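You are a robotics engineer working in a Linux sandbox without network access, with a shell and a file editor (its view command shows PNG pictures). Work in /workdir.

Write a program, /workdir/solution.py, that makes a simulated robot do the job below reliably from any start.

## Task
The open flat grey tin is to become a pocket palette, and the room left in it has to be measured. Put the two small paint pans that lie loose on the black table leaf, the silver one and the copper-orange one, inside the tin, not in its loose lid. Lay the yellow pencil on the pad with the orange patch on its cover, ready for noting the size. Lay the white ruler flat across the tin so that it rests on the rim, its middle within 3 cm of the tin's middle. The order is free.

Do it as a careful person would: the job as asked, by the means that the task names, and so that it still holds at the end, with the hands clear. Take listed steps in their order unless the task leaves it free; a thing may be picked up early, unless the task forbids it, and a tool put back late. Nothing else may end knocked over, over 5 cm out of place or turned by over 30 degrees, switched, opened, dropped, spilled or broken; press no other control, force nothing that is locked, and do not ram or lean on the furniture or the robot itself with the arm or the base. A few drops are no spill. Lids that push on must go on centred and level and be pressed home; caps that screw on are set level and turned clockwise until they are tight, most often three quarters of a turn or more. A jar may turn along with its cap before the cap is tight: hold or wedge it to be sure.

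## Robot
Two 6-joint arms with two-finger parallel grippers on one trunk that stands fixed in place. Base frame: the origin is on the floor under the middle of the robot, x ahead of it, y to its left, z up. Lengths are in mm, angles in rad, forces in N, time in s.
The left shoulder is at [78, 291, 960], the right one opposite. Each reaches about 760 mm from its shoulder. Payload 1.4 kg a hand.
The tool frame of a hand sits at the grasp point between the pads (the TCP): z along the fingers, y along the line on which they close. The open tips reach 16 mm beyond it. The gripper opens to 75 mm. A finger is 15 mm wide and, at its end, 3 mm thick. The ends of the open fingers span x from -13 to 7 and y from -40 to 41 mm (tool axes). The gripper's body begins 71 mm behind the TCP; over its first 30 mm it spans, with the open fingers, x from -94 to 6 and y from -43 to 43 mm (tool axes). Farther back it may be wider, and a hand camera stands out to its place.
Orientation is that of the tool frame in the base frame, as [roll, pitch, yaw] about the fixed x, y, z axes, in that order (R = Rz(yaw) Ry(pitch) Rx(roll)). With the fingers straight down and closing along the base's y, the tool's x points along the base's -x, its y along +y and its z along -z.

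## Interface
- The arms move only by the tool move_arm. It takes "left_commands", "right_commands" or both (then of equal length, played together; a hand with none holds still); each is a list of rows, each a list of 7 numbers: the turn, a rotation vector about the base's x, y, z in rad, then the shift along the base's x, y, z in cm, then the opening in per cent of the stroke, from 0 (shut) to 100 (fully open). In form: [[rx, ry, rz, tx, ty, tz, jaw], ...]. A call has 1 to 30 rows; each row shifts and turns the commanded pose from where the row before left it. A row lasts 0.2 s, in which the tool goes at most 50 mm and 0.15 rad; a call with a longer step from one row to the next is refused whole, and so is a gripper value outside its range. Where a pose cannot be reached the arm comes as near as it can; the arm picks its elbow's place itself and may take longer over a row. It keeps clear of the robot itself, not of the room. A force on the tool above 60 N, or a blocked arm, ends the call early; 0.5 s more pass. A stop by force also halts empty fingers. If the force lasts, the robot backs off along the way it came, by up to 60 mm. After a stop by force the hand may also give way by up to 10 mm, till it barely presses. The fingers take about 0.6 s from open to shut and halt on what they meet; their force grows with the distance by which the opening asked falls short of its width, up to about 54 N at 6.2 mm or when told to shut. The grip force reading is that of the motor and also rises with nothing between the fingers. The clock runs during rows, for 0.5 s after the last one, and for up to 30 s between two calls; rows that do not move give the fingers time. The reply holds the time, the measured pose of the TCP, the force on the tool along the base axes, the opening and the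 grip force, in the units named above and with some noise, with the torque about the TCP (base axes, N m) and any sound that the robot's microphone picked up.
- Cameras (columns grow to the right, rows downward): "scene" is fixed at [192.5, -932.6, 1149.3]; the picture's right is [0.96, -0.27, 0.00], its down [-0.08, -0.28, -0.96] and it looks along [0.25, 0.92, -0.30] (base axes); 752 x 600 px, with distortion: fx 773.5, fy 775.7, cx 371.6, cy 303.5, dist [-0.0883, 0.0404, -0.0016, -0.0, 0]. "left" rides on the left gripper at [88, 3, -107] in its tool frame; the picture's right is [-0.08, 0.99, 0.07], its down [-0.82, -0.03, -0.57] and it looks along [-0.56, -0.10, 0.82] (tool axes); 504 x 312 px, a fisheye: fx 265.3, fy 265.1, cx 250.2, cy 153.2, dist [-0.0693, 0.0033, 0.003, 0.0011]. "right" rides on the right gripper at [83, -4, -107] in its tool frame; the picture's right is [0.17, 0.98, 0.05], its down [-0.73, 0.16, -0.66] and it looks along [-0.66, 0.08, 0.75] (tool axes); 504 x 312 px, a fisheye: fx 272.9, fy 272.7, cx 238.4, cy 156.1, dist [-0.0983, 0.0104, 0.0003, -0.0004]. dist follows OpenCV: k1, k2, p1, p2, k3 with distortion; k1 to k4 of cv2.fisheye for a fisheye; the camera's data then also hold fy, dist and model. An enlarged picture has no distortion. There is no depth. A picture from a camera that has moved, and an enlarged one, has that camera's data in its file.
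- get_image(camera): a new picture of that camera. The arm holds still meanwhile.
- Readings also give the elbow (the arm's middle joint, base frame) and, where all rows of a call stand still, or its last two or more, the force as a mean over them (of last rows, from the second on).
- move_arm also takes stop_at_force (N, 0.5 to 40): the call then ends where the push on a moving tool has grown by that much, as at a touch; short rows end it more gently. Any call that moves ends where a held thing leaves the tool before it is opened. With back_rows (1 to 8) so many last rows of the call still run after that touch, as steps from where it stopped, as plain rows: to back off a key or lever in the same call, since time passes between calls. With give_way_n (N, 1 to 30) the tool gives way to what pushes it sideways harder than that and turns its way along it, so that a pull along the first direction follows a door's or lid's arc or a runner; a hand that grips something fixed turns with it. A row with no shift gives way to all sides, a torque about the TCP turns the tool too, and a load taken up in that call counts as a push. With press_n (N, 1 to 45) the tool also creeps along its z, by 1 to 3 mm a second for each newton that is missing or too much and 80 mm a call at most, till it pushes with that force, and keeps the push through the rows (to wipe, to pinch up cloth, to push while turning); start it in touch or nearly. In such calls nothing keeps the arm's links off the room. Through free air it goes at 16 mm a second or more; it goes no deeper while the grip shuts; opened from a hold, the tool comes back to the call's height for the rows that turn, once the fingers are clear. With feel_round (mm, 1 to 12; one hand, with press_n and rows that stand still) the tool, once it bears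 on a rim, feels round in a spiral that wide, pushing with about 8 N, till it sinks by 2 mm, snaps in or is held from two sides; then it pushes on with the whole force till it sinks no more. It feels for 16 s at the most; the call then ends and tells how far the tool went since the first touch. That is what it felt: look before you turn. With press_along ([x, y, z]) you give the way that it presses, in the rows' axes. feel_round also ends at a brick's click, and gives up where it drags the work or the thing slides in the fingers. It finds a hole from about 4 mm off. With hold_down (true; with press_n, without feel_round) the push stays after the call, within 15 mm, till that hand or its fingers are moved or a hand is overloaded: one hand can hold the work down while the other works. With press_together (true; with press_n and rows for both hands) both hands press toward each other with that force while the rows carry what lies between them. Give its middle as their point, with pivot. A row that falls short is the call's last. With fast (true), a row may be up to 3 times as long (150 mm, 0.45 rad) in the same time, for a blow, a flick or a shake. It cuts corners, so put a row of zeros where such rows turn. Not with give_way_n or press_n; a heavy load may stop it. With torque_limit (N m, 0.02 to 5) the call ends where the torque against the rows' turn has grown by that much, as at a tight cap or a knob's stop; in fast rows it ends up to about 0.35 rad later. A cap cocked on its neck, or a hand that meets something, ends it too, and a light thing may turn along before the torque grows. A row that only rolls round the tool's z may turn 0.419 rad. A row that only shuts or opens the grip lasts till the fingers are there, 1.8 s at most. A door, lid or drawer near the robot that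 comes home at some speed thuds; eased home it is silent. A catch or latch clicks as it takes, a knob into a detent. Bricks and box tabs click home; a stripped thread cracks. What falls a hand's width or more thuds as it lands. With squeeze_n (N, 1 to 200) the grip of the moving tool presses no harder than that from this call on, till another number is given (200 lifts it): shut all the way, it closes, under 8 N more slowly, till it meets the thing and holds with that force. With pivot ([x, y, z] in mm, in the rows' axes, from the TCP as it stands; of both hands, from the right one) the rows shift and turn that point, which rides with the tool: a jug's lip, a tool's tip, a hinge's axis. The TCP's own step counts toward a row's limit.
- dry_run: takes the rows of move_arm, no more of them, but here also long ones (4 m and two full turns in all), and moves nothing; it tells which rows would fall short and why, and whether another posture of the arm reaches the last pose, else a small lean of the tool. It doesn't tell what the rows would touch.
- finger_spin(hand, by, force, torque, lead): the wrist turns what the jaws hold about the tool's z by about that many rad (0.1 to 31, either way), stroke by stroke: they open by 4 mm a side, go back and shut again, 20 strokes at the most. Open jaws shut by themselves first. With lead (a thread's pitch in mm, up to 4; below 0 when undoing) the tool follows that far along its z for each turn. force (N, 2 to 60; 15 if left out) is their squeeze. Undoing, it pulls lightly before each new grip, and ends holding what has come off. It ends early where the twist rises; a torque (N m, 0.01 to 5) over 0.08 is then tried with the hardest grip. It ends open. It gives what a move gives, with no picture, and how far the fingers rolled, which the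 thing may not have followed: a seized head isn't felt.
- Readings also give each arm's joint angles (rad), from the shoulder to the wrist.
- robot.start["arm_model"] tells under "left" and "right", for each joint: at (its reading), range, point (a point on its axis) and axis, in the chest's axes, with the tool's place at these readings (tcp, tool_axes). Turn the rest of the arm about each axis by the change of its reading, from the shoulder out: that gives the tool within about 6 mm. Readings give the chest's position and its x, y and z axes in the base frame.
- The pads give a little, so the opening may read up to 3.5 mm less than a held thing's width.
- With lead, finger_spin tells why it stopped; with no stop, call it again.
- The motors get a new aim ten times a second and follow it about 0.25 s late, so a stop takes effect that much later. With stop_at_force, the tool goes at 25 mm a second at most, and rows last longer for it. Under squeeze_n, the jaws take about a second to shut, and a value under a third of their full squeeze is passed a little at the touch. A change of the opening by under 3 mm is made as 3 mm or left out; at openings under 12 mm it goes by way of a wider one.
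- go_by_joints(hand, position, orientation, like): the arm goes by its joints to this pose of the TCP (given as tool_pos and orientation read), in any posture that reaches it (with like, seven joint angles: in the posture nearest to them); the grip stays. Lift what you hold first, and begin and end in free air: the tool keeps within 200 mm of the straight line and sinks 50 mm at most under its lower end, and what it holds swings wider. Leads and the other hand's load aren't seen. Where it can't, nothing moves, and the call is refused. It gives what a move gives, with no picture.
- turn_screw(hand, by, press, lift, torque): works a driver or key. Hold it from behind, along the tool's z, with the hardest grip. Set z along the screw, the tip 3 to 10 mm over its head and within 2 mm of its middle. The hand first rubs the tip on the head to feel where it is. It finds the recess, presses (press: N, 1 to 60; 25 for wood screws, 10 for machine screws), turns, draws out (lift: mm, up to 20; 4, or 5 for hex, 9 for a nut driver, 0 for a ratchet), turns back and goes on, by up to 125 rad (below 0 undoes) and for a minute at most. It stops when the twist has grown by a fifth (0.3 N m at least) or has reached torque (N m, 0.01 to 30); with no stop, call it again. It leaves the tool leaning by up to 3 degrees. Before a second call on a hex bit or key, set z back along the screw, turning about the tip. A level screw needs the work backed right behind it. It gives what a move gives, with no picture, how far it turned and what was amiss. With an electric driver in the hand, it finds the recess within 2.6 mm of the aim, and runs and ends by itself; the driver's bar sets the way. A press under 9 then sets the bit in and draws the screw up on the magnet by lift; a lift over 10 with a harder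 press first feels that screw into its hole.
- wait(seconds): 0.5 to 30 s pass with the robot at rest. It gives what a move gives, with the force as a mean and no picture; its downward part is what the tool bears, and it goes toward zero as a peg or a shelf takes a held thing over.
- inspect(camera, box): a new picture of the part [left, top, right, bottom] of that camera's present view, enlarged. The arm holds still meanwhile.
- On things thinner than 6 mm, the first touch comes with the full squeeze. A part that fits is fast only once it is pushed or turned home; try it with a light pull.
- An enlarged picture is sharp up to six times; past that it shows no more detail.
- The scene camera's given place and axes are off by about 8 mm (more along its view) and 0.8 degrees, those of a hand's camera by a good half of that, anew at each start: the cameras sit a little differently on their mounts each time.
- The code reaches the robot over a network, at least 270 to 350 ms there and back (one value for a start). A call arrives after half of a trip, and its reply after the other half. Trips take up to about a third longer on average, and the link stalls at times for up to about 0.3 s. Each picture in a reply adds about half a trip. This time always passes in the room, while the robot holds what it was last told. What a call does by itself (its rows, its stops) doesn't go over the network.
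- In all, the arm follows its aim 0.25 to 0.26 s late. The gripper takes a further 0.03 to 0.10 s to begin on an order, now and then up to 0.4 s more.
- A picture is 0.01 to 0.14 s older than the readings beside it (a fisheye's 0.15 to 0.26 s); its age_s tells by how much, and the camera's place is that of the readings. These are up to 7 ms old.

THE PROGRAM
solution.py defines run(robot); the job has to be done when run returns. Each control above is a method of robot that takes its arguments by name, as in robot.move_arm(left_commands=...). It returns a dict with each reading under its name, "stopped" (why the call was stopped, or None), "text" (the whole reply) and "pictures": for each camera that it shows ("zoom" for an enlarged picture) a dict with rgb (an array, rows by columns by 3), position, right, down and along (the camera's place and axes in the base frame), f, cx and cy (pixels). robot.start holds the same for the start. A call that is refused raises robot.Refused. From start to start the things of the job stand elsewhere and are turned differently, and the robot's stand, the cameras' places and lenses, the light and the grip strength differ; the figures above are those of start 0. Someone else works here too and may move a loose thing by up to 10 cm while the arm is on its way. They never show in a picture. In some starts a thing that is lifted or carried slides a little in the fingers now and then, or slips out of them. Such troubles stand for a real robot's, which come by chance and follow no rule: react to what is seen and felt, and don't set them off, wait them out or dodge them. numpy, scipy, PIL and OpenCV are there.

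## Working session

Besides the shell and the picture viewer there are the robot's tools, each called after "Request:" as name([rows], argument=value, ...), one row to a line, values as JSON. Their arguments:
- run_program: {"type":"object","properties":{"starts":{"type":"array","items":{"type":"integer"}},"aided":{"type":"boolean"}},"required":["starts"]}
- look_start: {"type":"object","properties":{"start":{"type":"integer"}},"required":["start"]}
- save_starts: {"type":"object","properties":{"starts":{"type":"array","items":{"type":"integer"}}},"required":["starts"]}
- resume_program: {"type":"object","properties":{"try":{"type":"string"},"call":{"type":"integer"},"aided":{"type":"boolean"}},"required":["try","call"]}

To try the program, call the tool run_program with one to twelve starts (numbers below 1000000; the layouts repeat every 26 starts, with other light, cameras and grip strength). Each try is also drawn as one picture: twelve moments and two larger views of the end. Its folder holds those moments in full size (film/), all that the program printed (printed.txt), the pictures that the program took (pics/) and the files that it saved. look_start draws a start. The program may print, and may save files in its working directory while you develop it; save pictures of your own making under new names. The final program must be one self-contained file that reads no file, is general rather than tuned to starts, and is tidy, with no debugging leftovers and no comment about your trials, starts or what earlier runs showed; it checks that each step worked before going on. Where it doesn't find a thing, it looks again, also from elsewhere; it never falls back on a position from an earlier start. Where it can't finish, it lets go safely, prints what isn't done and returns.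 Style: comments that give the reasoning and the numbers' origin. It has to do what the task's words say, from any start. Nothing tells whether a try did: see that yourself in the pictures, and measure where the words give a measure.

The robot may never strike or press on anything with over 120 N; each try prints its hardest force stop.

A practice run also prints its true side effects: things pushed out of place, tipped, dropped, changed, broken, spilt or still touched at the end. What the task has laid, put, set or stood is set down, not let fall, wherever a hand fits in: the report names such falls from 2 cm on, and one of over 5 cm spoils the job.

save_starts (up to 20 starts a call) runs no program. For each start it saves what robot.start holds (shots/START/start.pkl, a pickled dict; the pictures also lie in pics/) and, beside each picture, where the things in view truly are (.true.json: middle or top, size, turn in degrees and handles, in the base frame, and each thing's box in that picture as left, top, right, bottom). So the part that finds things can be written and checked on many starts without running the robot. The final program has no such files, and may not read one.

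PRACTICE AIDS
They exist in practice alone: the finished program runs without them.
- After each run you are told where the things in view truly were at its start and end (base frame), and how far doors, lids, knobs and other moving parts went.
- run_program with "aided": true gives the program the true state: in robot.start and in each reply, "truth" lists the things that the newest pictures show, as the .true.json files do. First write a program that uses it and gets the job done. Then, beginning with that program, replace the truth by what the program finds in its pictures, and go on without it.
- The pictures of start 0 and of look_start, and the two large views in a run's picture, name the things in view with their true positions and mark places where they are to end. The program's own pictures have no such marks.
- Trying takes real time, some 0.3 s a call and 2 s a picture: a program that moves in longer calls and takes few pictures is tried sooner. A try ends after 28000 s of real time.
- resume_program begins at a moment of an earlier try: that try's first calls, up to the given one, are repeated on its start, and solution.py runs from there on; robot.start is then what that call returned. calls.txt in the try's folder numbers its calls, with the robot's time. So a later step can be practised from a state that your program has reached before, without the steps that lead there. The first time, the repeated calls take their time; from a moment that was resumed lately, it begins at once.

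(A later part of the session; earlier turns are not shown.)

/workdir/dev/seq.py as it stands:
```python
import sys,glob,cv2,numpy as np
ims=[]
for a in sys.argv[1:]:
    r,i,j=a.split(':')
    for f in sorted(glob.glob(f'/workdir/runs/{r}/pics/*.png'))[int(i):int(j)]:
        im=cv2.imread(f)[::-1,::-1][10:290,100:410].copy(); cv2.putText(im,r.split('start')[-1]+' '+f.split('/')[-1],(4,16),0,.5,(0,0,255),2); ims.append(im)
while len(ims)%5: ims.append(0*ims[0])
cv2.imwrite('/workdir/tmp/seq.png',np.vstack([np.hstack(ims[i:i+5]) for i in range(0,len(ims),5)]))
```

```bash
cd /workdir && sed -n 420,1000p solution.py
```

```text
    value = np.r_[trials[contrast.argmax()], 0]    # the seventh number: pixels that glare eats of the outline
    for search in (4, 2, 2):
        found = []
        for grey, (points, outward) in zip(greys, outlines):
            pixels = project(value, points)
            normals = unit(project(value, points + outward) - pixels)
            edges, sharp, _, _ = find_steps(-grey, pixels, normals, search)
            found.append(np.hstack([points, edges, normals])[sharp])
        points, edges, normals = np.split(np.vstack(found), [3, 5], axis=1)
        if len(points) < 0.7 * sum(len(o[0]) for o in outlines):
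            return False
        value, information = robust_fit(lambda v: np.sum((project(v, points) - edges) * normals, 1) - v[6],
                                        value, 0, [0.45 * DEG] * 3 + [4.5] * 3 + [0.5], search / 4)
    # Neighbouring points err alike, so the fit is trusted with three times its own spread in the shift.
    spread = np.diag([1, 1, 1, 3, 3, 3])
    camera.error.mean, camera.error.value = value[:6], value[:6].copy()
    camera.error.information = np.linalg.inv(spread @ np.linalg.inv(information)[:6, :6] @ spread)
    return True


# ---------------------------------------------------------------- the things

# Nominal sizes; length and width are fitted anew. Against the leaf a near side shows down to `hem`:
# the pad's sides are dark and the tin's foot lies in shadow. `corner` is left out of the outline,
# `spread` is the share by which the length may vary. The pencil is taken as its yellow part.
Kind = namedtuple("Kind", "length width height hem corner spread channel")
KINDS = {
    "tin": Kind(122.5, 79.5, 17.5, 2.5, 10, 0.01, "light"),
    "lid": Kind(127, 84, 8, 4, 10, 0.02, "light"),
    "silver pan": Kind(48, 26, 12, 0, 3, 0.01, "light"),
    "copper pan": Kind(48, 26, 12, 0, 3, 0.01, "red"),
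    "ruler": Kind(300, 32, 2.7, 0.7, 3, 0.007, "light"),
    "pad": Kind(149, 106, 11.5, 11.2, 3, 0.01, "light"),
    "plain block": Kind(148, 105, 8, 7.5, 3, 0.01, "light"),
    "pencil": Kind(135, 7.5, 7.5, 0, 3, 0.15, "yellow"),
}
PANS = ("silver pan", "copper pan")
NEEDED = PANS + ("tin", "ruler", "pad", "pencil")

# Points of a thing's outline (own axes), the pixels where they were found and the edge's normals there.
Trace = namedtuple("Trace", "picture name pose points edges normals support share")


def pose_frame(pose, z):
    """A thing's own axes: from the middle of its underside, x along it and z up."""
    return frame(Rotation.from_euler("ZYX", pose[..., [2, 6, 7]]).as_matrix(), pose[..., [0, 1, 5]] + [0, 0, z])


def on_leaf(pose):
    return pose[5] < 1


def lay(points, pose, z):
    """A thing's own points in the base frame."""
    return carry(pose_frame(pose, z), points * np.insert(pose[..., None, 3:5], 2, 1, axis=-1))


def outline(picture, name, pose, z):
    """Points on a thing's silhouette, in its own axes, and the way out of it in the picture at each.

    Off the leaf a pan's grey sides may blend in, so its bright rim is taken all round.
    """
    kind, eye = KINDS[name], carry(np.linalg.inv(pose_frame(pose, z)), [picture.eye])[0]
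    a, b = kind.length / 2, kind.width / 2
    count = int(np.clip(kind.length / 6, 10, 26))
    sides = grid(np.linspace(kind.corner - a, a - kind.corner, count), [b, -b], [0])
    count = 2 if name == "pencil" else max(int(kind.width / 6), 7)
    ends = grid([a, -a], np.linspace(kind.corner - b, b - kind.corner, count), [0])
    points = np.vstack([sides, ends])
    outward = np.vstack([np.sign(sides) * [0, 1, 0], np.sign(ends) * [1, 0, 0]])
    along = outward[:, [1, 0, 2]]
    if name == "pencil":
        facing = np.array([[1, 0, 0], unit(np.array([0, eye[2], -eye[1]])), [0, 0, 0]])
        points, outward = points @ facing + [0, 0, b], outward @ facing
    else:
        side_shows = (np.sum((eye - points) * outward, 1) > 0) & (on_leaf(pose) or name not in PANS)
        points[:, 2] = np.where(side_shows, kind.hem, kind.height)
    pixels, ahead, beyond = (picture.project(lay(points + way, pose, z)) for way in (0, along, outward))
    normals = unit((ahead - pixels)[:, ::-1] * [1, -1])
    return points, normals * np.where(np.sum((beyond - pixels) * normals, 1, keepdims=True) < 0, -1, 1)


def trace(picture, name, pose, z, searches=(4, 3, 2), size_slack=0.005):
    """Fit the place, heading and size of a thing to the edges within so many pixels of its outline at pose.

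    support is the share of the outline in plain view that was found, share that of the whole.
    """
    points, normals = outline(picture, name, pose, z)
    fitted = pose
    for search in searches:
        pixels = picture.project(lay(points, fitted, z))
        edges, found, inside, outside = find_steps(picture.channels[KINDS[name].channel], pixels, normals, search)
        in_view = sample(picture.clear, pixels) > 0.99
        found &= in_view & (inside > (1.15 if on_leaf(pose) else 1.0) * outside + 6)
        if found.sum() < 8:
            return None

        def miss(trial):
            return np.sum((picture.project(lay(points, trial, z)) - edges) * normals, 1)[found]

        sigma = [8, 8, 0.15, size_slack, size_slack, 1e-2, 1e-4, 1e-4]
        fitted, _ = robust_fit(miss, fitted, pose, sigma, max(search / 4, 0.5))
    # The outlines are good to 0.7 mm, which is several pixels from close by.
    found[found] = abs(miss(fitted)) < np.maximum(1.5, 0.7 * picture.scale(lay(points[found], fitted, z)))
    if name == "pencil":    # colour edges are soft: only a lack of yellow speaks against it
        in_view &= found | (inside < 0.5 * np.percentile(inside[in_view], 75))
    elif on_leaf(pose) or name not in PANS:    # something light before or behind an edge hides it
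        in_view &= found | (outside < 2.4 * picture.black)
    return Trace(picture, name, fitted, points[found], edges[found], normals[found],
                 found.sum() / max(in_view.sum(), 1), found.mean())


def sides_found(seen):
    """How many of its two ends and of its two long sides a trace has."""
    kind = KINDS[seen.name]
    sides = np.trunc(seen.points[:, :2] / [kind.length, kind.width] * 2.01)
    if seen.name == "pencil":
        return np.array([len(set(sides[:, 0]) - {0}), 2])
    return sum(np.sum(sides == way, 0) >= 4 for way in (-1, 1))


def convincing(seen):
    """Whether a trace confirms a thing. A slender one, moved along itself, still keeps much of its outline,
    whereas one side of the tin may be too dim to show."""
    return bool(seen and seen.support > (0.7 if seen.name == "tin" else 0.82) and seen.share > 0.3)


def seek(picture, name, pose, z, reach):
    """Trace a thing that lies within reach (mm) of pose; the whole outline decides where, not single edges.

    Poses on a coarse and then a fine grid are scored by the share of the outline that is light
    within and dark without, sampled two thirds of a step from it. Hidden points count for a third.
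    """
    kind = KINDS[name]
    for step, count in ((3, reach // 3), (1, 2)):
        shifts, few = np.arange(-count, count + 1) * step, np.arange(-2, 3) * step
        trials = grid(shifts, shifts, few * min(1.4 / kind.length, 0.02), few)
        points, normals = outline(picture, name, pose, z)
        frames = shift(*trials[:, [0, 1, 3]].T) @ pose_frame(pose, z) @ spin("z", trials[:, 2])
        pixels = picture.project(carry(frames, points * [*pose[3:5], 1]))
        aside = normals * np.maximum(0.67 * step * picture.scale(lay(points, pose, z)), 1.5)[:, None]
        inside, outside = (sample(picture.channels[kind.channel], pixels + way * aside) for way in (-1, 1))
        contrast = np.tanh((inside - outside) / (0.25 * outside + 10)).clip(0)
        if on_leaf(pose):    # the tin's floor also stands out from its walls, but they are not black
            contrast *= (2.2 - outside / picture.black).clip(0.3, 1)
        score = np.where(sample(picture.clear, pixels) > 0.99, contrast, 1 / 3).mean(1)
        best = trials[np.argmax(score - np.sum((trials / [150, 150, 1, 30]) ** 2, 1))]
        pose, z = np.r_[pose[:3] + best[:3], pose[3:]], z + best[3]
    return trace(picture, name, pose, z, size_slack=0.015)


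def looks_right(picture, name, pose, z):
    """Whether what lies at this pose has the colours of that kind of thing."""
    def colours_at(across, height):
        spots = grid(np.linspace(-0.44, 0.44, 15) * kind.length, np.multiply(across, kind.width), [height])
        pixels = picture.project(lay(spots, pose, z))
        in_view = sample(picture.clear, pixels) > 0.99
        return sample(picture.colour, pixels[in_view] if in_view.any() else pixels)

    kind = KINDS[name]
    if name == "pencil":    # the rim of a wooden box is redder and has no black leaf on both sides
        red, green, _ = colours_at([0], kind.height / 2).T
        dark_beside = np.mean(colours_at([-1.5, 1.5], kind.height / 2).max(1) < 2.4 * picture.black)
        return np.median(green / (red + 1)) > 0.68 and (dark_beside > 0.7 or not on_leaf(pose))
    colours = colours_at(np.linspace(-0.42, 0.42, 11), kind.height)
    red, green, blue = colours.T
    orange = np.mean((red > 1.12 * green) & (red > 1.3 * blue))
    if name == "copper pan":
        return orange > 0.35
    if name == "pad":
        return 0.12 < orange < 0.6
    coloured = np.mean(colours.max(1) > 1.45 * colours.min(1))
    if coloured > (0.3 if name == "tin" else 0.15):    # the tin may hold the copper pan
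        return False
    # An open tin is shaded along its walls by a third or more; lid and block are even to a tenth.
    dim, bright = np.percentile(lightness(colours), [15, 85])
    return bright > 2.2 * picture.black and (name == "silver pan" or (dim < 0.79 * bright) == (name == "tin"))


def box_in_blob(name, blob, eye, z):
    """The pose of a thing whose silhouette, cast on the table, is nearest to blob, and the misfit in mm.

    A convex outline's extent in each direction is linear in its middle, length and width, and the
    thing's height only adds a known smear away from the camera; so only the heading is searched.
    """
    kind = KINDS[name]
    angles = np.arange(0, 360, 7.5) * DEG
    ways = np.c_[np.cos(angles), np.sin(angles)]
    smear = ways @ (blob.mean(0) - eye[:2]) / (eye[2] - z)
    extent = (blob @ ways.T).max(0) - np.maximum(smear * kind.height, smear * kind.hem)
    middle = 2 * extent @ ways / len(ways)
    headings = np.arange(0, 180, 1.0) * DEG
    apart = angles - headings[:, None]
    swell = (eye[2] - z) / (eye[2] - z - (kind.height + kind.hem) / 2)
    shapes = np.stack([abs(np.cos(apart)) * kind.length, abs(np.sin(apart)) * kind.width], -1) * swell / 2
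    sizes = np.linalg.pinv(shapes) @ (extent - ways @ middle)
    misfit = np.std(np.sum(shapes * sizes[:, None], 2) + ways @ middle - extent, 1)
    best = np.argmin(misfit + 1e3 * (sizes[:, 0] * kind.length < sizes[:, 1] * kind.width))
    return np.r_[middle, headings[best], sizes[best], 0, 0, 0], misfit[best]


def blobs(picture, channel, z):
    """Whole, convex, light or yellow patches in the work area, cast on the table; at many thresholds,
    since exposure varies and things may touch in the picture."""
    image = cv2.GaussianBlur(picture.channels[channel], (0, 0), 0.6)
    levels = picture.black * 1.6 * 1.2 ** np.arange(11) if channel == "light" else (15, 25, 40, 60)
    for level in levels:
        for contour in cv2.findContours((image > level).astype(np.uint8), cv2.RETR_LIST, cv2.CHAIN_APPROX_NONE)[0]:
            pixels = contour[:, 0]
            if len(pixels) < 20 or picture.clear[pixels[:, 1], pixels[:, 0]].mean() < 0.9:
                continue
            blob = picture.on_plane(pixels, z).astype(np.float32)
            x, y = blob.mean(0)
            if WORK_X[0] < x < WORK_X[1] and WORK_Y[0] < y < WORK_Y[1] and np.ptp(blob, axis=0).max() < 420:
                if channel == "yellow" or cv2.contourArea(blob) > 0.75 * cv2.contourArea(cv2.convexHull(blob)):
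                    yield blob


def detect(picture, z, names=tuple(KINDS), tolerance=0.08):
    """All things of these kinds that lie whole in the picture, their sizes right within tolerance."""
    found = []
    for channel in picture.channels:
        wanted = [name for name in names if KINDS[name].channel == channel]
        for blob, name in itertools.product(blobs(picture, channel, z) if wanted else [], wanted):
            kind = KINDS[name]
            if not 0.6 < np.linalg.norm(np.ptp(blob, axis=0)) / (kind.length + kind.height) < 2.2:
                continue
            pose, misfit = box_in_blob(name, blob, picture.eye, z)
            # A blob is a pixel or two off, which matters for the small things.
            pixel = 1 / picture.scale(np.r_[pose[:2], z])
            allowed = tolerance + kind.spread + pixel / np.array([kind.length, kind.width])
            if name == "pencil" and pose[4] < 3:
                pose[4] = 1
            if np.any(abs(pose[3:5] - 1) > 2 * allowed) or misfit > 2 + 0.02 * kind.length:
                continue
            seen = trace(picture, name, pose, z, (3, 2, 2), tolerance / 2)
            if (seen and seen.support > 0.75 and seen.share > 0.55 and np.all(abs(seen.pose[3:5] - 1) < allowed)
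                    and looks_right(picture, name, seen.pose, z)):
                found.append(seen)
    return distinct(found)


def distinct(traces):
    """The fullest of the traces at each place."""
    kept = []
    for seen in sorted(traces, key=lambda t: -t.share * (t.pose[3] if t.name == "pencil" else 1)):
        if all(other.name != seen.name or np.linalg.norm(other.pose[:2] - seen.pose[:2]) > 30 for other in kept):
            kept.append(seen)
    return kept


def scan(picture, name, sizes, z, xs, ys):
    """The six likeliest poses of a thing in the area xs by ys, even if it touches others or is partly hidden.

    The edges are cast on the table, in cells of 2 mm, as arrows from light to dark. Their flow out of a
    rectangle is the sum of their divergence within it, so a box filter scores all places for one heading.
    """
    kind = KINDS[name]
    middle, size = np.mean([xs, ys], 1), int(np.hypot(np.ptp(xs), np.ptp(ys)) / 4) * 2 + 1
    cells = (grid(range(size), range(size)).reshape(size, size, 2)[..., ::-1] - size // 2) * 2 + middle
    inside = np.all(abs(cells - middle) < np.ptp([xs, ys], axis=1) / 2, 2)
    flow = 0
    for height, facing in ((kind.height, -1), (kind.hem, 1)):
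        pixels = picture.project(np.dstack([cells, np.full((size, size), z + height)]))
        level = np.log(sample(picture.channels[kind.channel], pixels) + 40)
        arrows = -np.dstack(np.gradient(cv2.GaussianBlur(level, (0, 0), 0.6))[::-1])
        shows = (facing * np.sum(arrows * (picture.eye[:2] - cells), 2) > 0) & (sample(picture.clear, pixels) > 0.99)
        arrows = unit(arrows) * (np.tanh(np.sum(arrows ** 2, 2) / 0.07 ** 2) * shows * inside)[..., None]
        flow += np.float32(np.gradient(arrows[..., 0], axis=1) + np.gradient(arrows[..., 1], axis=0))
< truncated lines 270-317 >
...ts):
        """How far points lie outside the outline, seen from above; below 0 they are within it."""
        excess = abs((points[..., :2] - self.pose[:2]) @ spin("z", self.pose[2])[:2, :2]) - self.half_sizes()
        return np.linalg.norm(np.maximum(excess, 0), axis=-1) + np.minimum(excess.max(-1), 0)

    def top(self, points):
        """Its height under these points. The tin's wall is 3 mm thick."""
        gap = self.outside(points)
        hollow = (gap < -3) & (self.name in ("tin", "lid"))
        return np.where(gap < 0, self.pose[5] + np.where(hollow, FLOOR, self.kind.height), 0)


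def agreed(traces, radius):
    """The largest group of traces that lie within radius of one of them, the fullest first."""
    groups = [[other for other in traces if np.linalg.norm(other.pose[:2] - seen.pose[:2]) < radius]
              for seen in traces]
    best = max(groups, key=lambda group: sum(t.support * t.share for t in group), default=[])
    return sorted(best, key=lambda t: -t.share)


class Map:
    """The things, the table's height and the robot's errors, fitted to all edges seen so far."""

    def __init__(self):
        self.table = Unknown([30], 780)    # a usual table's height, only to begin the fit from
        self.things = {}
        self.lost = {}    # the last known poses of things that have gone from the map
        self.sightings = []

    @property
    def z(self):
        return self.table.value[0]

    def done(self, name):
        """Whether the map has the thing where the job wants it."""
        thing, target = self.things.get(name), self.things.get(TARGET[name])
        if not (thing and target):
            return False
        underside = carry(pose_frame(thing.pose, 0), thing.footprint())
        if abs(underside[:, 2] - SEAT[name]).max() > 6:
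            return False
        if name == "ruler":    # 8 of the 30 mm allowed are kept for the map's error
            return np.linalg.norm(thing.pose[:2] - target.pose[:2]) < 22
        return target.outside(thing.pose) < -15 if name == "pencil" else target.outside(underside).max() < 1

    def note(self, thing, seen):
        if np.cos(seen.pose[2] - thing.pose[2]) < 0:    # outlines look the same after half a turn
            seen = seen._replace(points=seen.points * [-1, -1, 1])
        self.sightings.append((thing, seen))

    def build(self, pictures):
        """Begin with loosely matched whole things, which calibrates the arms; then search again strictly."""
        for strict in (False, True):
            names, tolerance, radius = (KINDS, 0.08, 20) if strict else (NEEDED, 0.2, 90)
            found = [seen for picture in pictures for seen in detect(picture, self.z, names, tolerance)]
            self.things, self.sightings = {}, []
            for name in names:
                group = agreed([seen for seen in found if seen.name == name], radius)
                if strict and name in NEEDED and len(group) < 2:
                    scanned = [seen for picture in pictures for seen in self.candidates(picture, name, WORK_X, WORK_Y)]
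                    group = max(group, agreed(scanned, radius), key=len)
                if group:
                    self.things[name] = Thing(name, group[0].pose)
                for seen in group:
                    self.note(self.things[name], seen)
            self.solve((3, 2, 1) if strict else (40, 20, 10, 6, 4, 2, 1, 1), pictures)
        self.sightings = []
        for picture in pictures:
            self.match(picture, self.things)
        self.solve((1, 0.5, 0.5), pictures)

    def update(self, picture, wanted):
        """Take in a new picture. Wanted things that it doesn't show near their mapped places are lost.

        The uppermost come first, as they hide what lies under them.
        """
        for name, thing in sorted(self.things.items(), key=lambda item: -item[1].pose[5]):
            body = carry(pose_frame(thing.pose, self.z), thing.body(2))
            covered = name in PANS and sample(picture.clear, picture.project(body)).mean() < 0.7
            if name in wanted and not covered and not self.confirm(picture, thing):
                self.lose(name)
            elif thing.pose[5] > 2 * FLOOR:
                picture.hide(carry(pose_frame(self.things[name].pose, self.z), thing.body(2)))
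        self.match(picture, [name for name in self.things if name not in wanted])
        self.solve((1, 0.5), [picture])

    def confirm(self, picture, thing):
        """A new posture can be 15 mm off in the arm's model, so the thing is sought widely and corrects it."""
        name, before = thing.name, thing.pose
        seen = seek(picture, name, before, self.z, 18)
        if not convincing(seen):
            return False
        self.note(thing, seen)
        self.solve((20, 6, 2, 1), [picture])
        if picture.play.surprise() > 3.5:    # no error of the arm explains it: the thing was nudged
            self.sightings.pop()
            if not sides_found(seen).all():
                return False
            self.disturb(name)
            self.note(self.things[name], seen)
            self.solve((20, 6, 2, 1), [picture])
        self._move_riders(name, before, picture)
        return True

    def measured(self, name):
        """Whether a picture has shown both an end and a side of the thing where it lies now."""
        return any(thing is self.things[name] and sides_found(seen).all() for thing, seen in self.sightings)

    def disturb(self, name):
        """A thing that was touched may have shifted: what earlier pictures showed of it no longer counts."""
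        self.things[name] = Thing(name, self.things[name].pose, self.things[name].flat)

    def lose(self, name):
        self.lost[name] = self.things.pop(name).pose

    def match(self, picture, names):
        """Note those of these things on the leaf that the picture shows just where the map has them."""
        for name in names:
            thing = self.things[name]
            seen = trace(picture, name, thing.pose, self.z) if on_leaf(thing.pose) else None
            allowed = 3 + 0.012 * np.linalg.norm(picture.eye[:2] - thing.pose[:2])
            if (seen and seen.support > 0.85 and seen.share > 0.3
                    and np.linalg.norm(seen.pose[:2] - thing.pose[:2]) < allowed
                    and abs(seen.pose[2] - thing.pose[2]) < allowed / (thing.kind.length / 2)):
                self.note(thing, seen)

    def resting(self, name, pose):
        """The pose with the height and tilt at which the thing's middle lies lowest on the other things.

        Its outermost 4 mm are left out: by that much a thing beside another may seem to overlap it.
        """
        if name not in TARGET:
            return pose
        a, b = np.maximum(Thing(name, pose).half_sizes() - 4, 1)
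        spots = grid(np.linspace(-a, a, int(a) + 1), np.linspace(-b, b, int(b) + 1), [1])
        places = carry(shift(*pose[:2]) @ spin("z", pose[2]), spots)
        below = [thing.top(places) for other, thing in self.things.items() if other != name and thing.pose[5] < 15]
        slope_x, slope_y, height = optimize.linprog([0, 0, 1], -spots, -np.max([0 * places[:, 0], *below], 0),
                                                    bounds=[(-1, 1), (-b / 12, b / 12), (0, None)]).x
        return np.r_[pose[:5], height, -np.arctan(slope_x), np.arctan(slope_y)]

    def candidates(self, picture, name, xs, ys):
        """Traces of what may be this thing. A pan has to show all four sides, or the ruler's end would do."""
        found = [seek(picture, name, self.lost[name], self.z, 12)] if name in self.lost else []
        for pose in scan(picture, name, self.lost.get(name, np.ones(5))[3:5], self.z, xs, ys):
            # What lies higher than the scan took it to be is nearer to the camera.
            pose[:2] += (picture.eye[:2] - pose[:2]) * self.resting(name, pose)[5] / (picture.eye[2] - self.z)
            found.append(seek(picture, name, self.resting(name, pose), self.z, 6))
        return distinct([seen for seen in filter(convincing, found)
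                         if seen.share > 0.55 and sides_found(seen).sum() >= 3 + (name in PANS)
                         and looks_right(picture, name, seen.pose, self.z)])

    def rediscover(self, name, candidates, pictures):
        """Put a lost thing back on the map at the best of the candidates that a second picture bears out."""
        for seen in sorted(filter(convincing, candidates), key=lambda t: -t.support * t.share):
            others = [seek(picture, name, seen.pose, self.z, 9) for picture in pictures if picture is not seen.picture]
            others = list(filter(convincing, others))
            if others:
                pose = self.resting(name, seen.pose)
                self.things[name] = Thing(name, pose, flat=on_leaf(pose))
                for sighting in (seen, *others):
                    self.note(self.things[name], sighting)
                self.solve((6, 2, 1, 0.5), pictures)
                self._move_riders(name, self.lost.get(name, pose), pictures[-1])
                return True
        return False

    def _move_riders(self, name, before, picture):
        """What lay in or on a thing that has shifted is taken to have gone with it, unless the picture showed it."""
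        now = self.things[name].pose
        turn = wrap(now[2] - before[2], np.pi)
        shown = [thing for thing, seen in self.sightings if seen.picture is picture]
        for rider, thing in self.things.items():
            if TARGET.get(rider) == name and not on_leaf(thing.pose) and thing not in shown:
                place = now[:2] + spin("z", turn)[:2, :2] @ (thing.pose - before)[:2]
                if np.linalg.norm(place - thing.pose[:2]) > 2:
                    self.things[rider] = Thing(rider, np.r_[place, thing.pose[2] + turn, thing.pose[3:]], thing.flat)

    def solve(self, scales, pictures=()):
        """Gauss-Newton steps over all sightings; each scale (px) is where an edge counts as an outlier."""
        # The lid's rounded shoulders give it no outline sharp enough to calibrate on.
        sightings = [(thing, seen) for thing, seen in self.sightings if thing.name != "lid"]
        used = list(dict.fromkeys(seen.picture for _, seen in sightings))
        unknowns = list(dict.fromkeys([self.table] + [thing.place for thing, _ in sightings]
                                      + [u for picture in used for u in picture.unknowns]))
        ends = np.cumsum([len(u.value) for u in unknowns])
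        index = {u: np.arange(end - len(u.value), end) for u, end in zip(unknowns, ends)}
        for scale in scales:
            information, pull = np.zeros((ends[-1], ends[-1])), np.zeros(ends[-1])
            for u, at in index.items():
                information[np.ix_(at, at)], pull[at] = u.information, u.information @ (u.mean - u.value)
            sensitivity = {picture: picture.sensitivity() for picture in used}
            for thing, seen in sightings:
                miss, slope = self._linearise(thing, seen, sensitivity[seen.picture])
                # An edge point is good to 0.25 px, but its neighbours share its error: count it as 0.8 px.
                weighted = slope.T / (0.8 ** 2 * (1 + (miss / scale) ** 2) * max(scale, 1))
                at = np.concatenate([index[u] for u in (self.table, thing.place, *seen.picture.unknowns)])
                information[np.ix_(at, at)] += weighted @ slope
                pull[at] += weighted @ miss
            step = np.linalg.solve(information, pull)
            for u, at in index.items():
                u.value = u.value + step[at]
            for picture in (*used, *pictures):
                picture.locate()

    def _linearise(self, thing, seen, sensitivity):
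        picture = seen.picture
        points, *varied = lay(seen.points, thing.pose + 1e-5 * np.eye(9, 8, -1), self.z)
        pixels = picture.project(points + 0.01 * np.eye(4, 3, -1)[:, None])
        gain = np.sum((pixels[1:] - pixels[0]) * seen.normals, 2).T * 100    # px across the edge per mm
        by_pose = np.sum((varied - points) * gain, 2).T * 1e5
        by_camera = -np.hstack([np.cross(points - picture.eye, gain), gain]) @ sensitivity
        return np.sum((seen.edges - pixels[0]) * seen.normals, 1), np.c_[gain[:, 2], by_pose, by_camera]


# ---------------------------------------------------------------- planning

PINCH = np.array([1.5, 0, 12.5])    # the middle of the pads' lowest part, which meets things this low
CELL = 5    # of the chart of free room

# turn: which way round the hand stands; offset: along the hand's heading, from the thing's middle;
# skew: what the shutting fingers turn the thing by; play: room beside the thing at each open finger.
Grip = namedtuple("Grip", "turn offset skew roll pitch play")


def span(thing, turn):
    """The thing's size between the fingers."""
    return np.where(abs(np.sin(turn)) > 0.5, thing.kind.length, thing.kind.width)


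def hand_points(arm, opening):
    """Points on the fingers, on the gripper's body with its rail, and on the camera's 25 mm housing."""
    body = np.vstack([grid([6, -44, -94], [-60, 0, 60], [-68, -100]), arm.lens + grid([-14, 14], [-14, 14], [-18, 10])])
    shut, spread = finger_corners(0), finger_corners(1) - finger_corners(0)
    return np.vstack([shut, body]) + np.multiply.outer(opening, np.vstack([spread, 0 * body]))


def shortfall(value, wanted, scale):
    return (np.maximum(wanted - value, 0) / scale) ** 2


class Planner:
    """Picks grips, places and paths by the least cost. A cost of 1 is a slight drawback, 10 a real risk."""

    def __init__(self, world, pictures):
        """Besides the mapped things, whatever hides the leaf in all pictures is taken to stand 100 mm tall.

        That is tested 18 mm up: above stains and flat clutter, and where water makes a glass visible.
        """
        self.world = world
        self.failures = []    # stances at which a step went wrong
        xs, ys = np.arange(*WORK_X, CELL), np.arange(*WORK_Y, CELL)
        cells = grid(xs, ys, [world.z + 18]).reshape(len(xs), len(ys), 3)
        free = np.zeros(cells.shape[:2], bool)
        for picture in pictures:
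            busy = cv2.GaussianBlur(picture.colour.max(2), (0, 0), 0.7) > 1.8 * picture.black + 4
            leaf = picture.clear * ~ndimage.binary_closing(busy, np.ones((9, 9)), border_value=1)
            free |= ndimage.binary_opening(sample(leaf, picture.project(cells)) > 0.99, np.ones((3, 3)))
        # The leaf begins where most of a row is free; its edge may run askew by 60 mm. Before it is only floor.
        self.near_edge = xs[np.argmax(free[:, abs(ys) < 450].mean(1) > 0.7)] + 60
        for thing in world.things.values():
            free |= thing.outside(cells) < 12
        tall = ndimage.binary_opening(~free & (cells[..., 0] > self.near_edge), np.ones((5, 5)))
        self.room = np.float32(ndimage.distance_transform_edt(~tall) - ndimage.distance_transform_edt(tall)) * CELL
```

```bash
cd /workdir && python dev/seq.py 029_start874353:33:43 && cp tmp/seq.png tmp/seq_a.png && ls runs/029_start92228/pics | grep png | tr '\n' ' ' && sed -n 1,80p dev/replay.py
```

```text
000_left.png 000_right.png 000_scene.png 004_left.png 005_right.png 008_left.png 009_right.png 010_scene.png 012_left.png 014_right.png 016_left.png 018_right.png 021_left.png 022_right.png 024_left.png 025_right.png 028_left.png 029_right.png 035_left.png 037_left.png 046_left.png 049_left.png 052_left.png 054_left.png 062_left.png 065_left.png 073_left.png 077_left.png 079_left.png 087_left.png 089_left.png 097_left.png 101_right.png 103_right.png 110_right.png 112_right.png 119_right.png 123_left.png 125_left.png 136_left.png 138_left.png 140_left.png 143_left.png 152_left.png 154_left.png 161_left.png 164_right.png 168_left.png import sys,glob,pickle,types,cv2,numpy as np
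class End(BaseException):pass
class Fake:
    class Refused(Exception):pass
    def __init__(s,run):
        s.start,s.log=pickle.load(open(run+'/log.pkl','rb'));s.i=0
        pics=iter(f for f in sorted(glob.glob(run+'/pics/*.png'),key=lambda f:int(f.split('/')[-1].split('_')[0])) if '/000_' not in f)
        for n,kw,r in s.log:
            if not isinstance(r,str):
                for k,v in r['pictures'].items():
                    f=next(pics);assert k in f.split('/')[-1];v['rgb']=cv2.imread(f)[...,::-1].copy();v['file']=f
    def __getattr__(s,name):
        def call(**kw):
            if s.i>=len(s.log):raise End('log ended')
            n,k,r=s.log[s.i];s.i+=1
            if n!=name or set(k)!=set(kw) or k.get('camera')!=kw.get('camera'):raise End(f'diverged at {s.i}: {name} vs {n}')
            if isinstance(r,str):raise s.Refused(r)
            return r
        return call
def replay(run,src=None,loud=False):
    m=types.ModuleType('sol');exec(compile(open(src or run+'/solution.py').read(),src or run+'/solution.py','exec'),m.__dict__);m._REPLAY='loud' if loud else True
    f=Fake(run)
    try:m.run(f)
    except End as e:print(run,e)
    return m,f
if __name__=='__main__':
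    replay(sys.argv[1],sys.argv[2] if len(sys.argv)>2 else None,True)
```

View /workdir/tmp/seq_a.png

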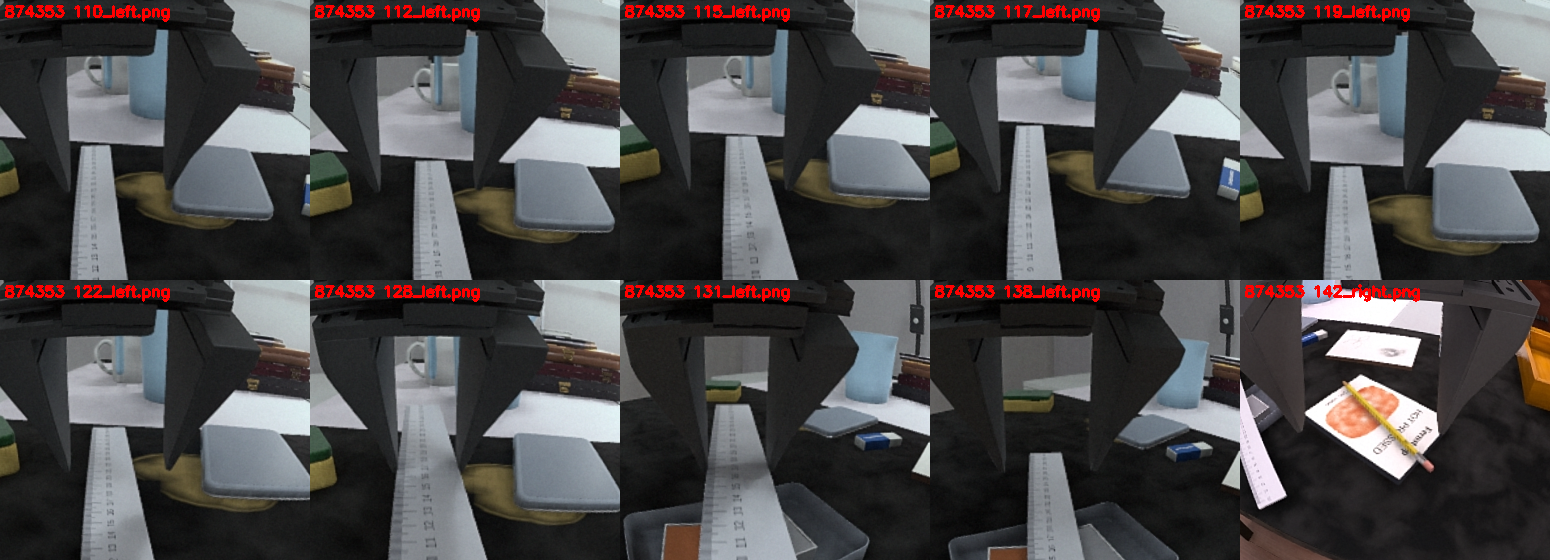

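```bash
cd /workdir && python dev/seq.py 029_start92228:18:28 029_start92228:37:47 && cp tmp/seq.png tmp/seq_b.png; sed -n 1244,1295p solution.py
```

```text
                if np.any(abs(miss) > [0.04, 0.04, 0.04, 10, 10, 20]):    # more than friction accounts for
                    self.doubt[arm] += 1
                self.doubt[arm] /= 1 + self.doubt[arm]
                miss *= self.doubt[arm]
                self.aims[arm] = frame((twist(miss) @ self.aims[arm])[:3, :3], self.aims[arm][:3, 3] + miss[3:])

    def hover(self, arm, stance, pace=6):
        """Go to a stance low over the things; friction can leave the hand a centimetre too low at first."""
        for _ in range(3):
            self.follow({arm: [stance]}, pace)
            if arm.stance()[2] > stance[2] - 7:
                break

    def touch_down(self, arm, stance):
        """Sink to the stance and on, until the hand stops following; return how far above the stance that is.

        Friction drowns a light touch in the force reading, so contact is when LEAN gains under a quarter
        of its free 5 mm.
        """
        self.follow({arm: [raised(stance, 0.8 * (arm.stance()[2] - stance[2])), stance]}, 4, free=False)
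        for _ in range(6):
            height = arm.stance()[2]
            self.send({arm: [arm.joints + LEAN] * 2})
            if arm.stance()[2] > height - 1.2:
                break
        return arm.stance()[2] - stance[2]

    def set_jaws(self, arm, opening, name):
        self.jaws[arm] = opening
        self.play({arm: np.zeros((2, 6))}, squeeze_n=SQUEEZE[name])

    def aloft(self, arm, stance):
        return arm.within_reach(raised(stance, max(self.world.z + TRAVEL - stance[2], 0)))

    def travel(self, arm, stance, opening):
        """Up, across and down to the stance, with an empty hand and the other one out of the way."""
        for other in self.arms:
            if other is not arm:
                self.park(other)
        self.jaws[arm] = opening
        self.follow({arm: [self.aloft(arm, arm.stance()), self.aloft(arm, stance), stance]})

    def park(self, arm):
        if np.linalg.norm((arm.stance() - arm.own(PARKED))[:3]) > 40:
            self.follow({arm: [self.aloft(arm, arm.stance()), arm.own(PARKED)]})


# ---------------------------------------------------------------- the job

# Stances of the left hand for the survey; the right one mirrors them. They cover the leaf from well above
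# all that stands on it, and differ in every joint, which sets the joints' errors apart.
VIEWS = [(330, 140, 990, 0, 0, 0), (440, 170, 945, 0.9, 0.03, 0.03), (460, 180, 945, -0.15, 0, 0.5),
```

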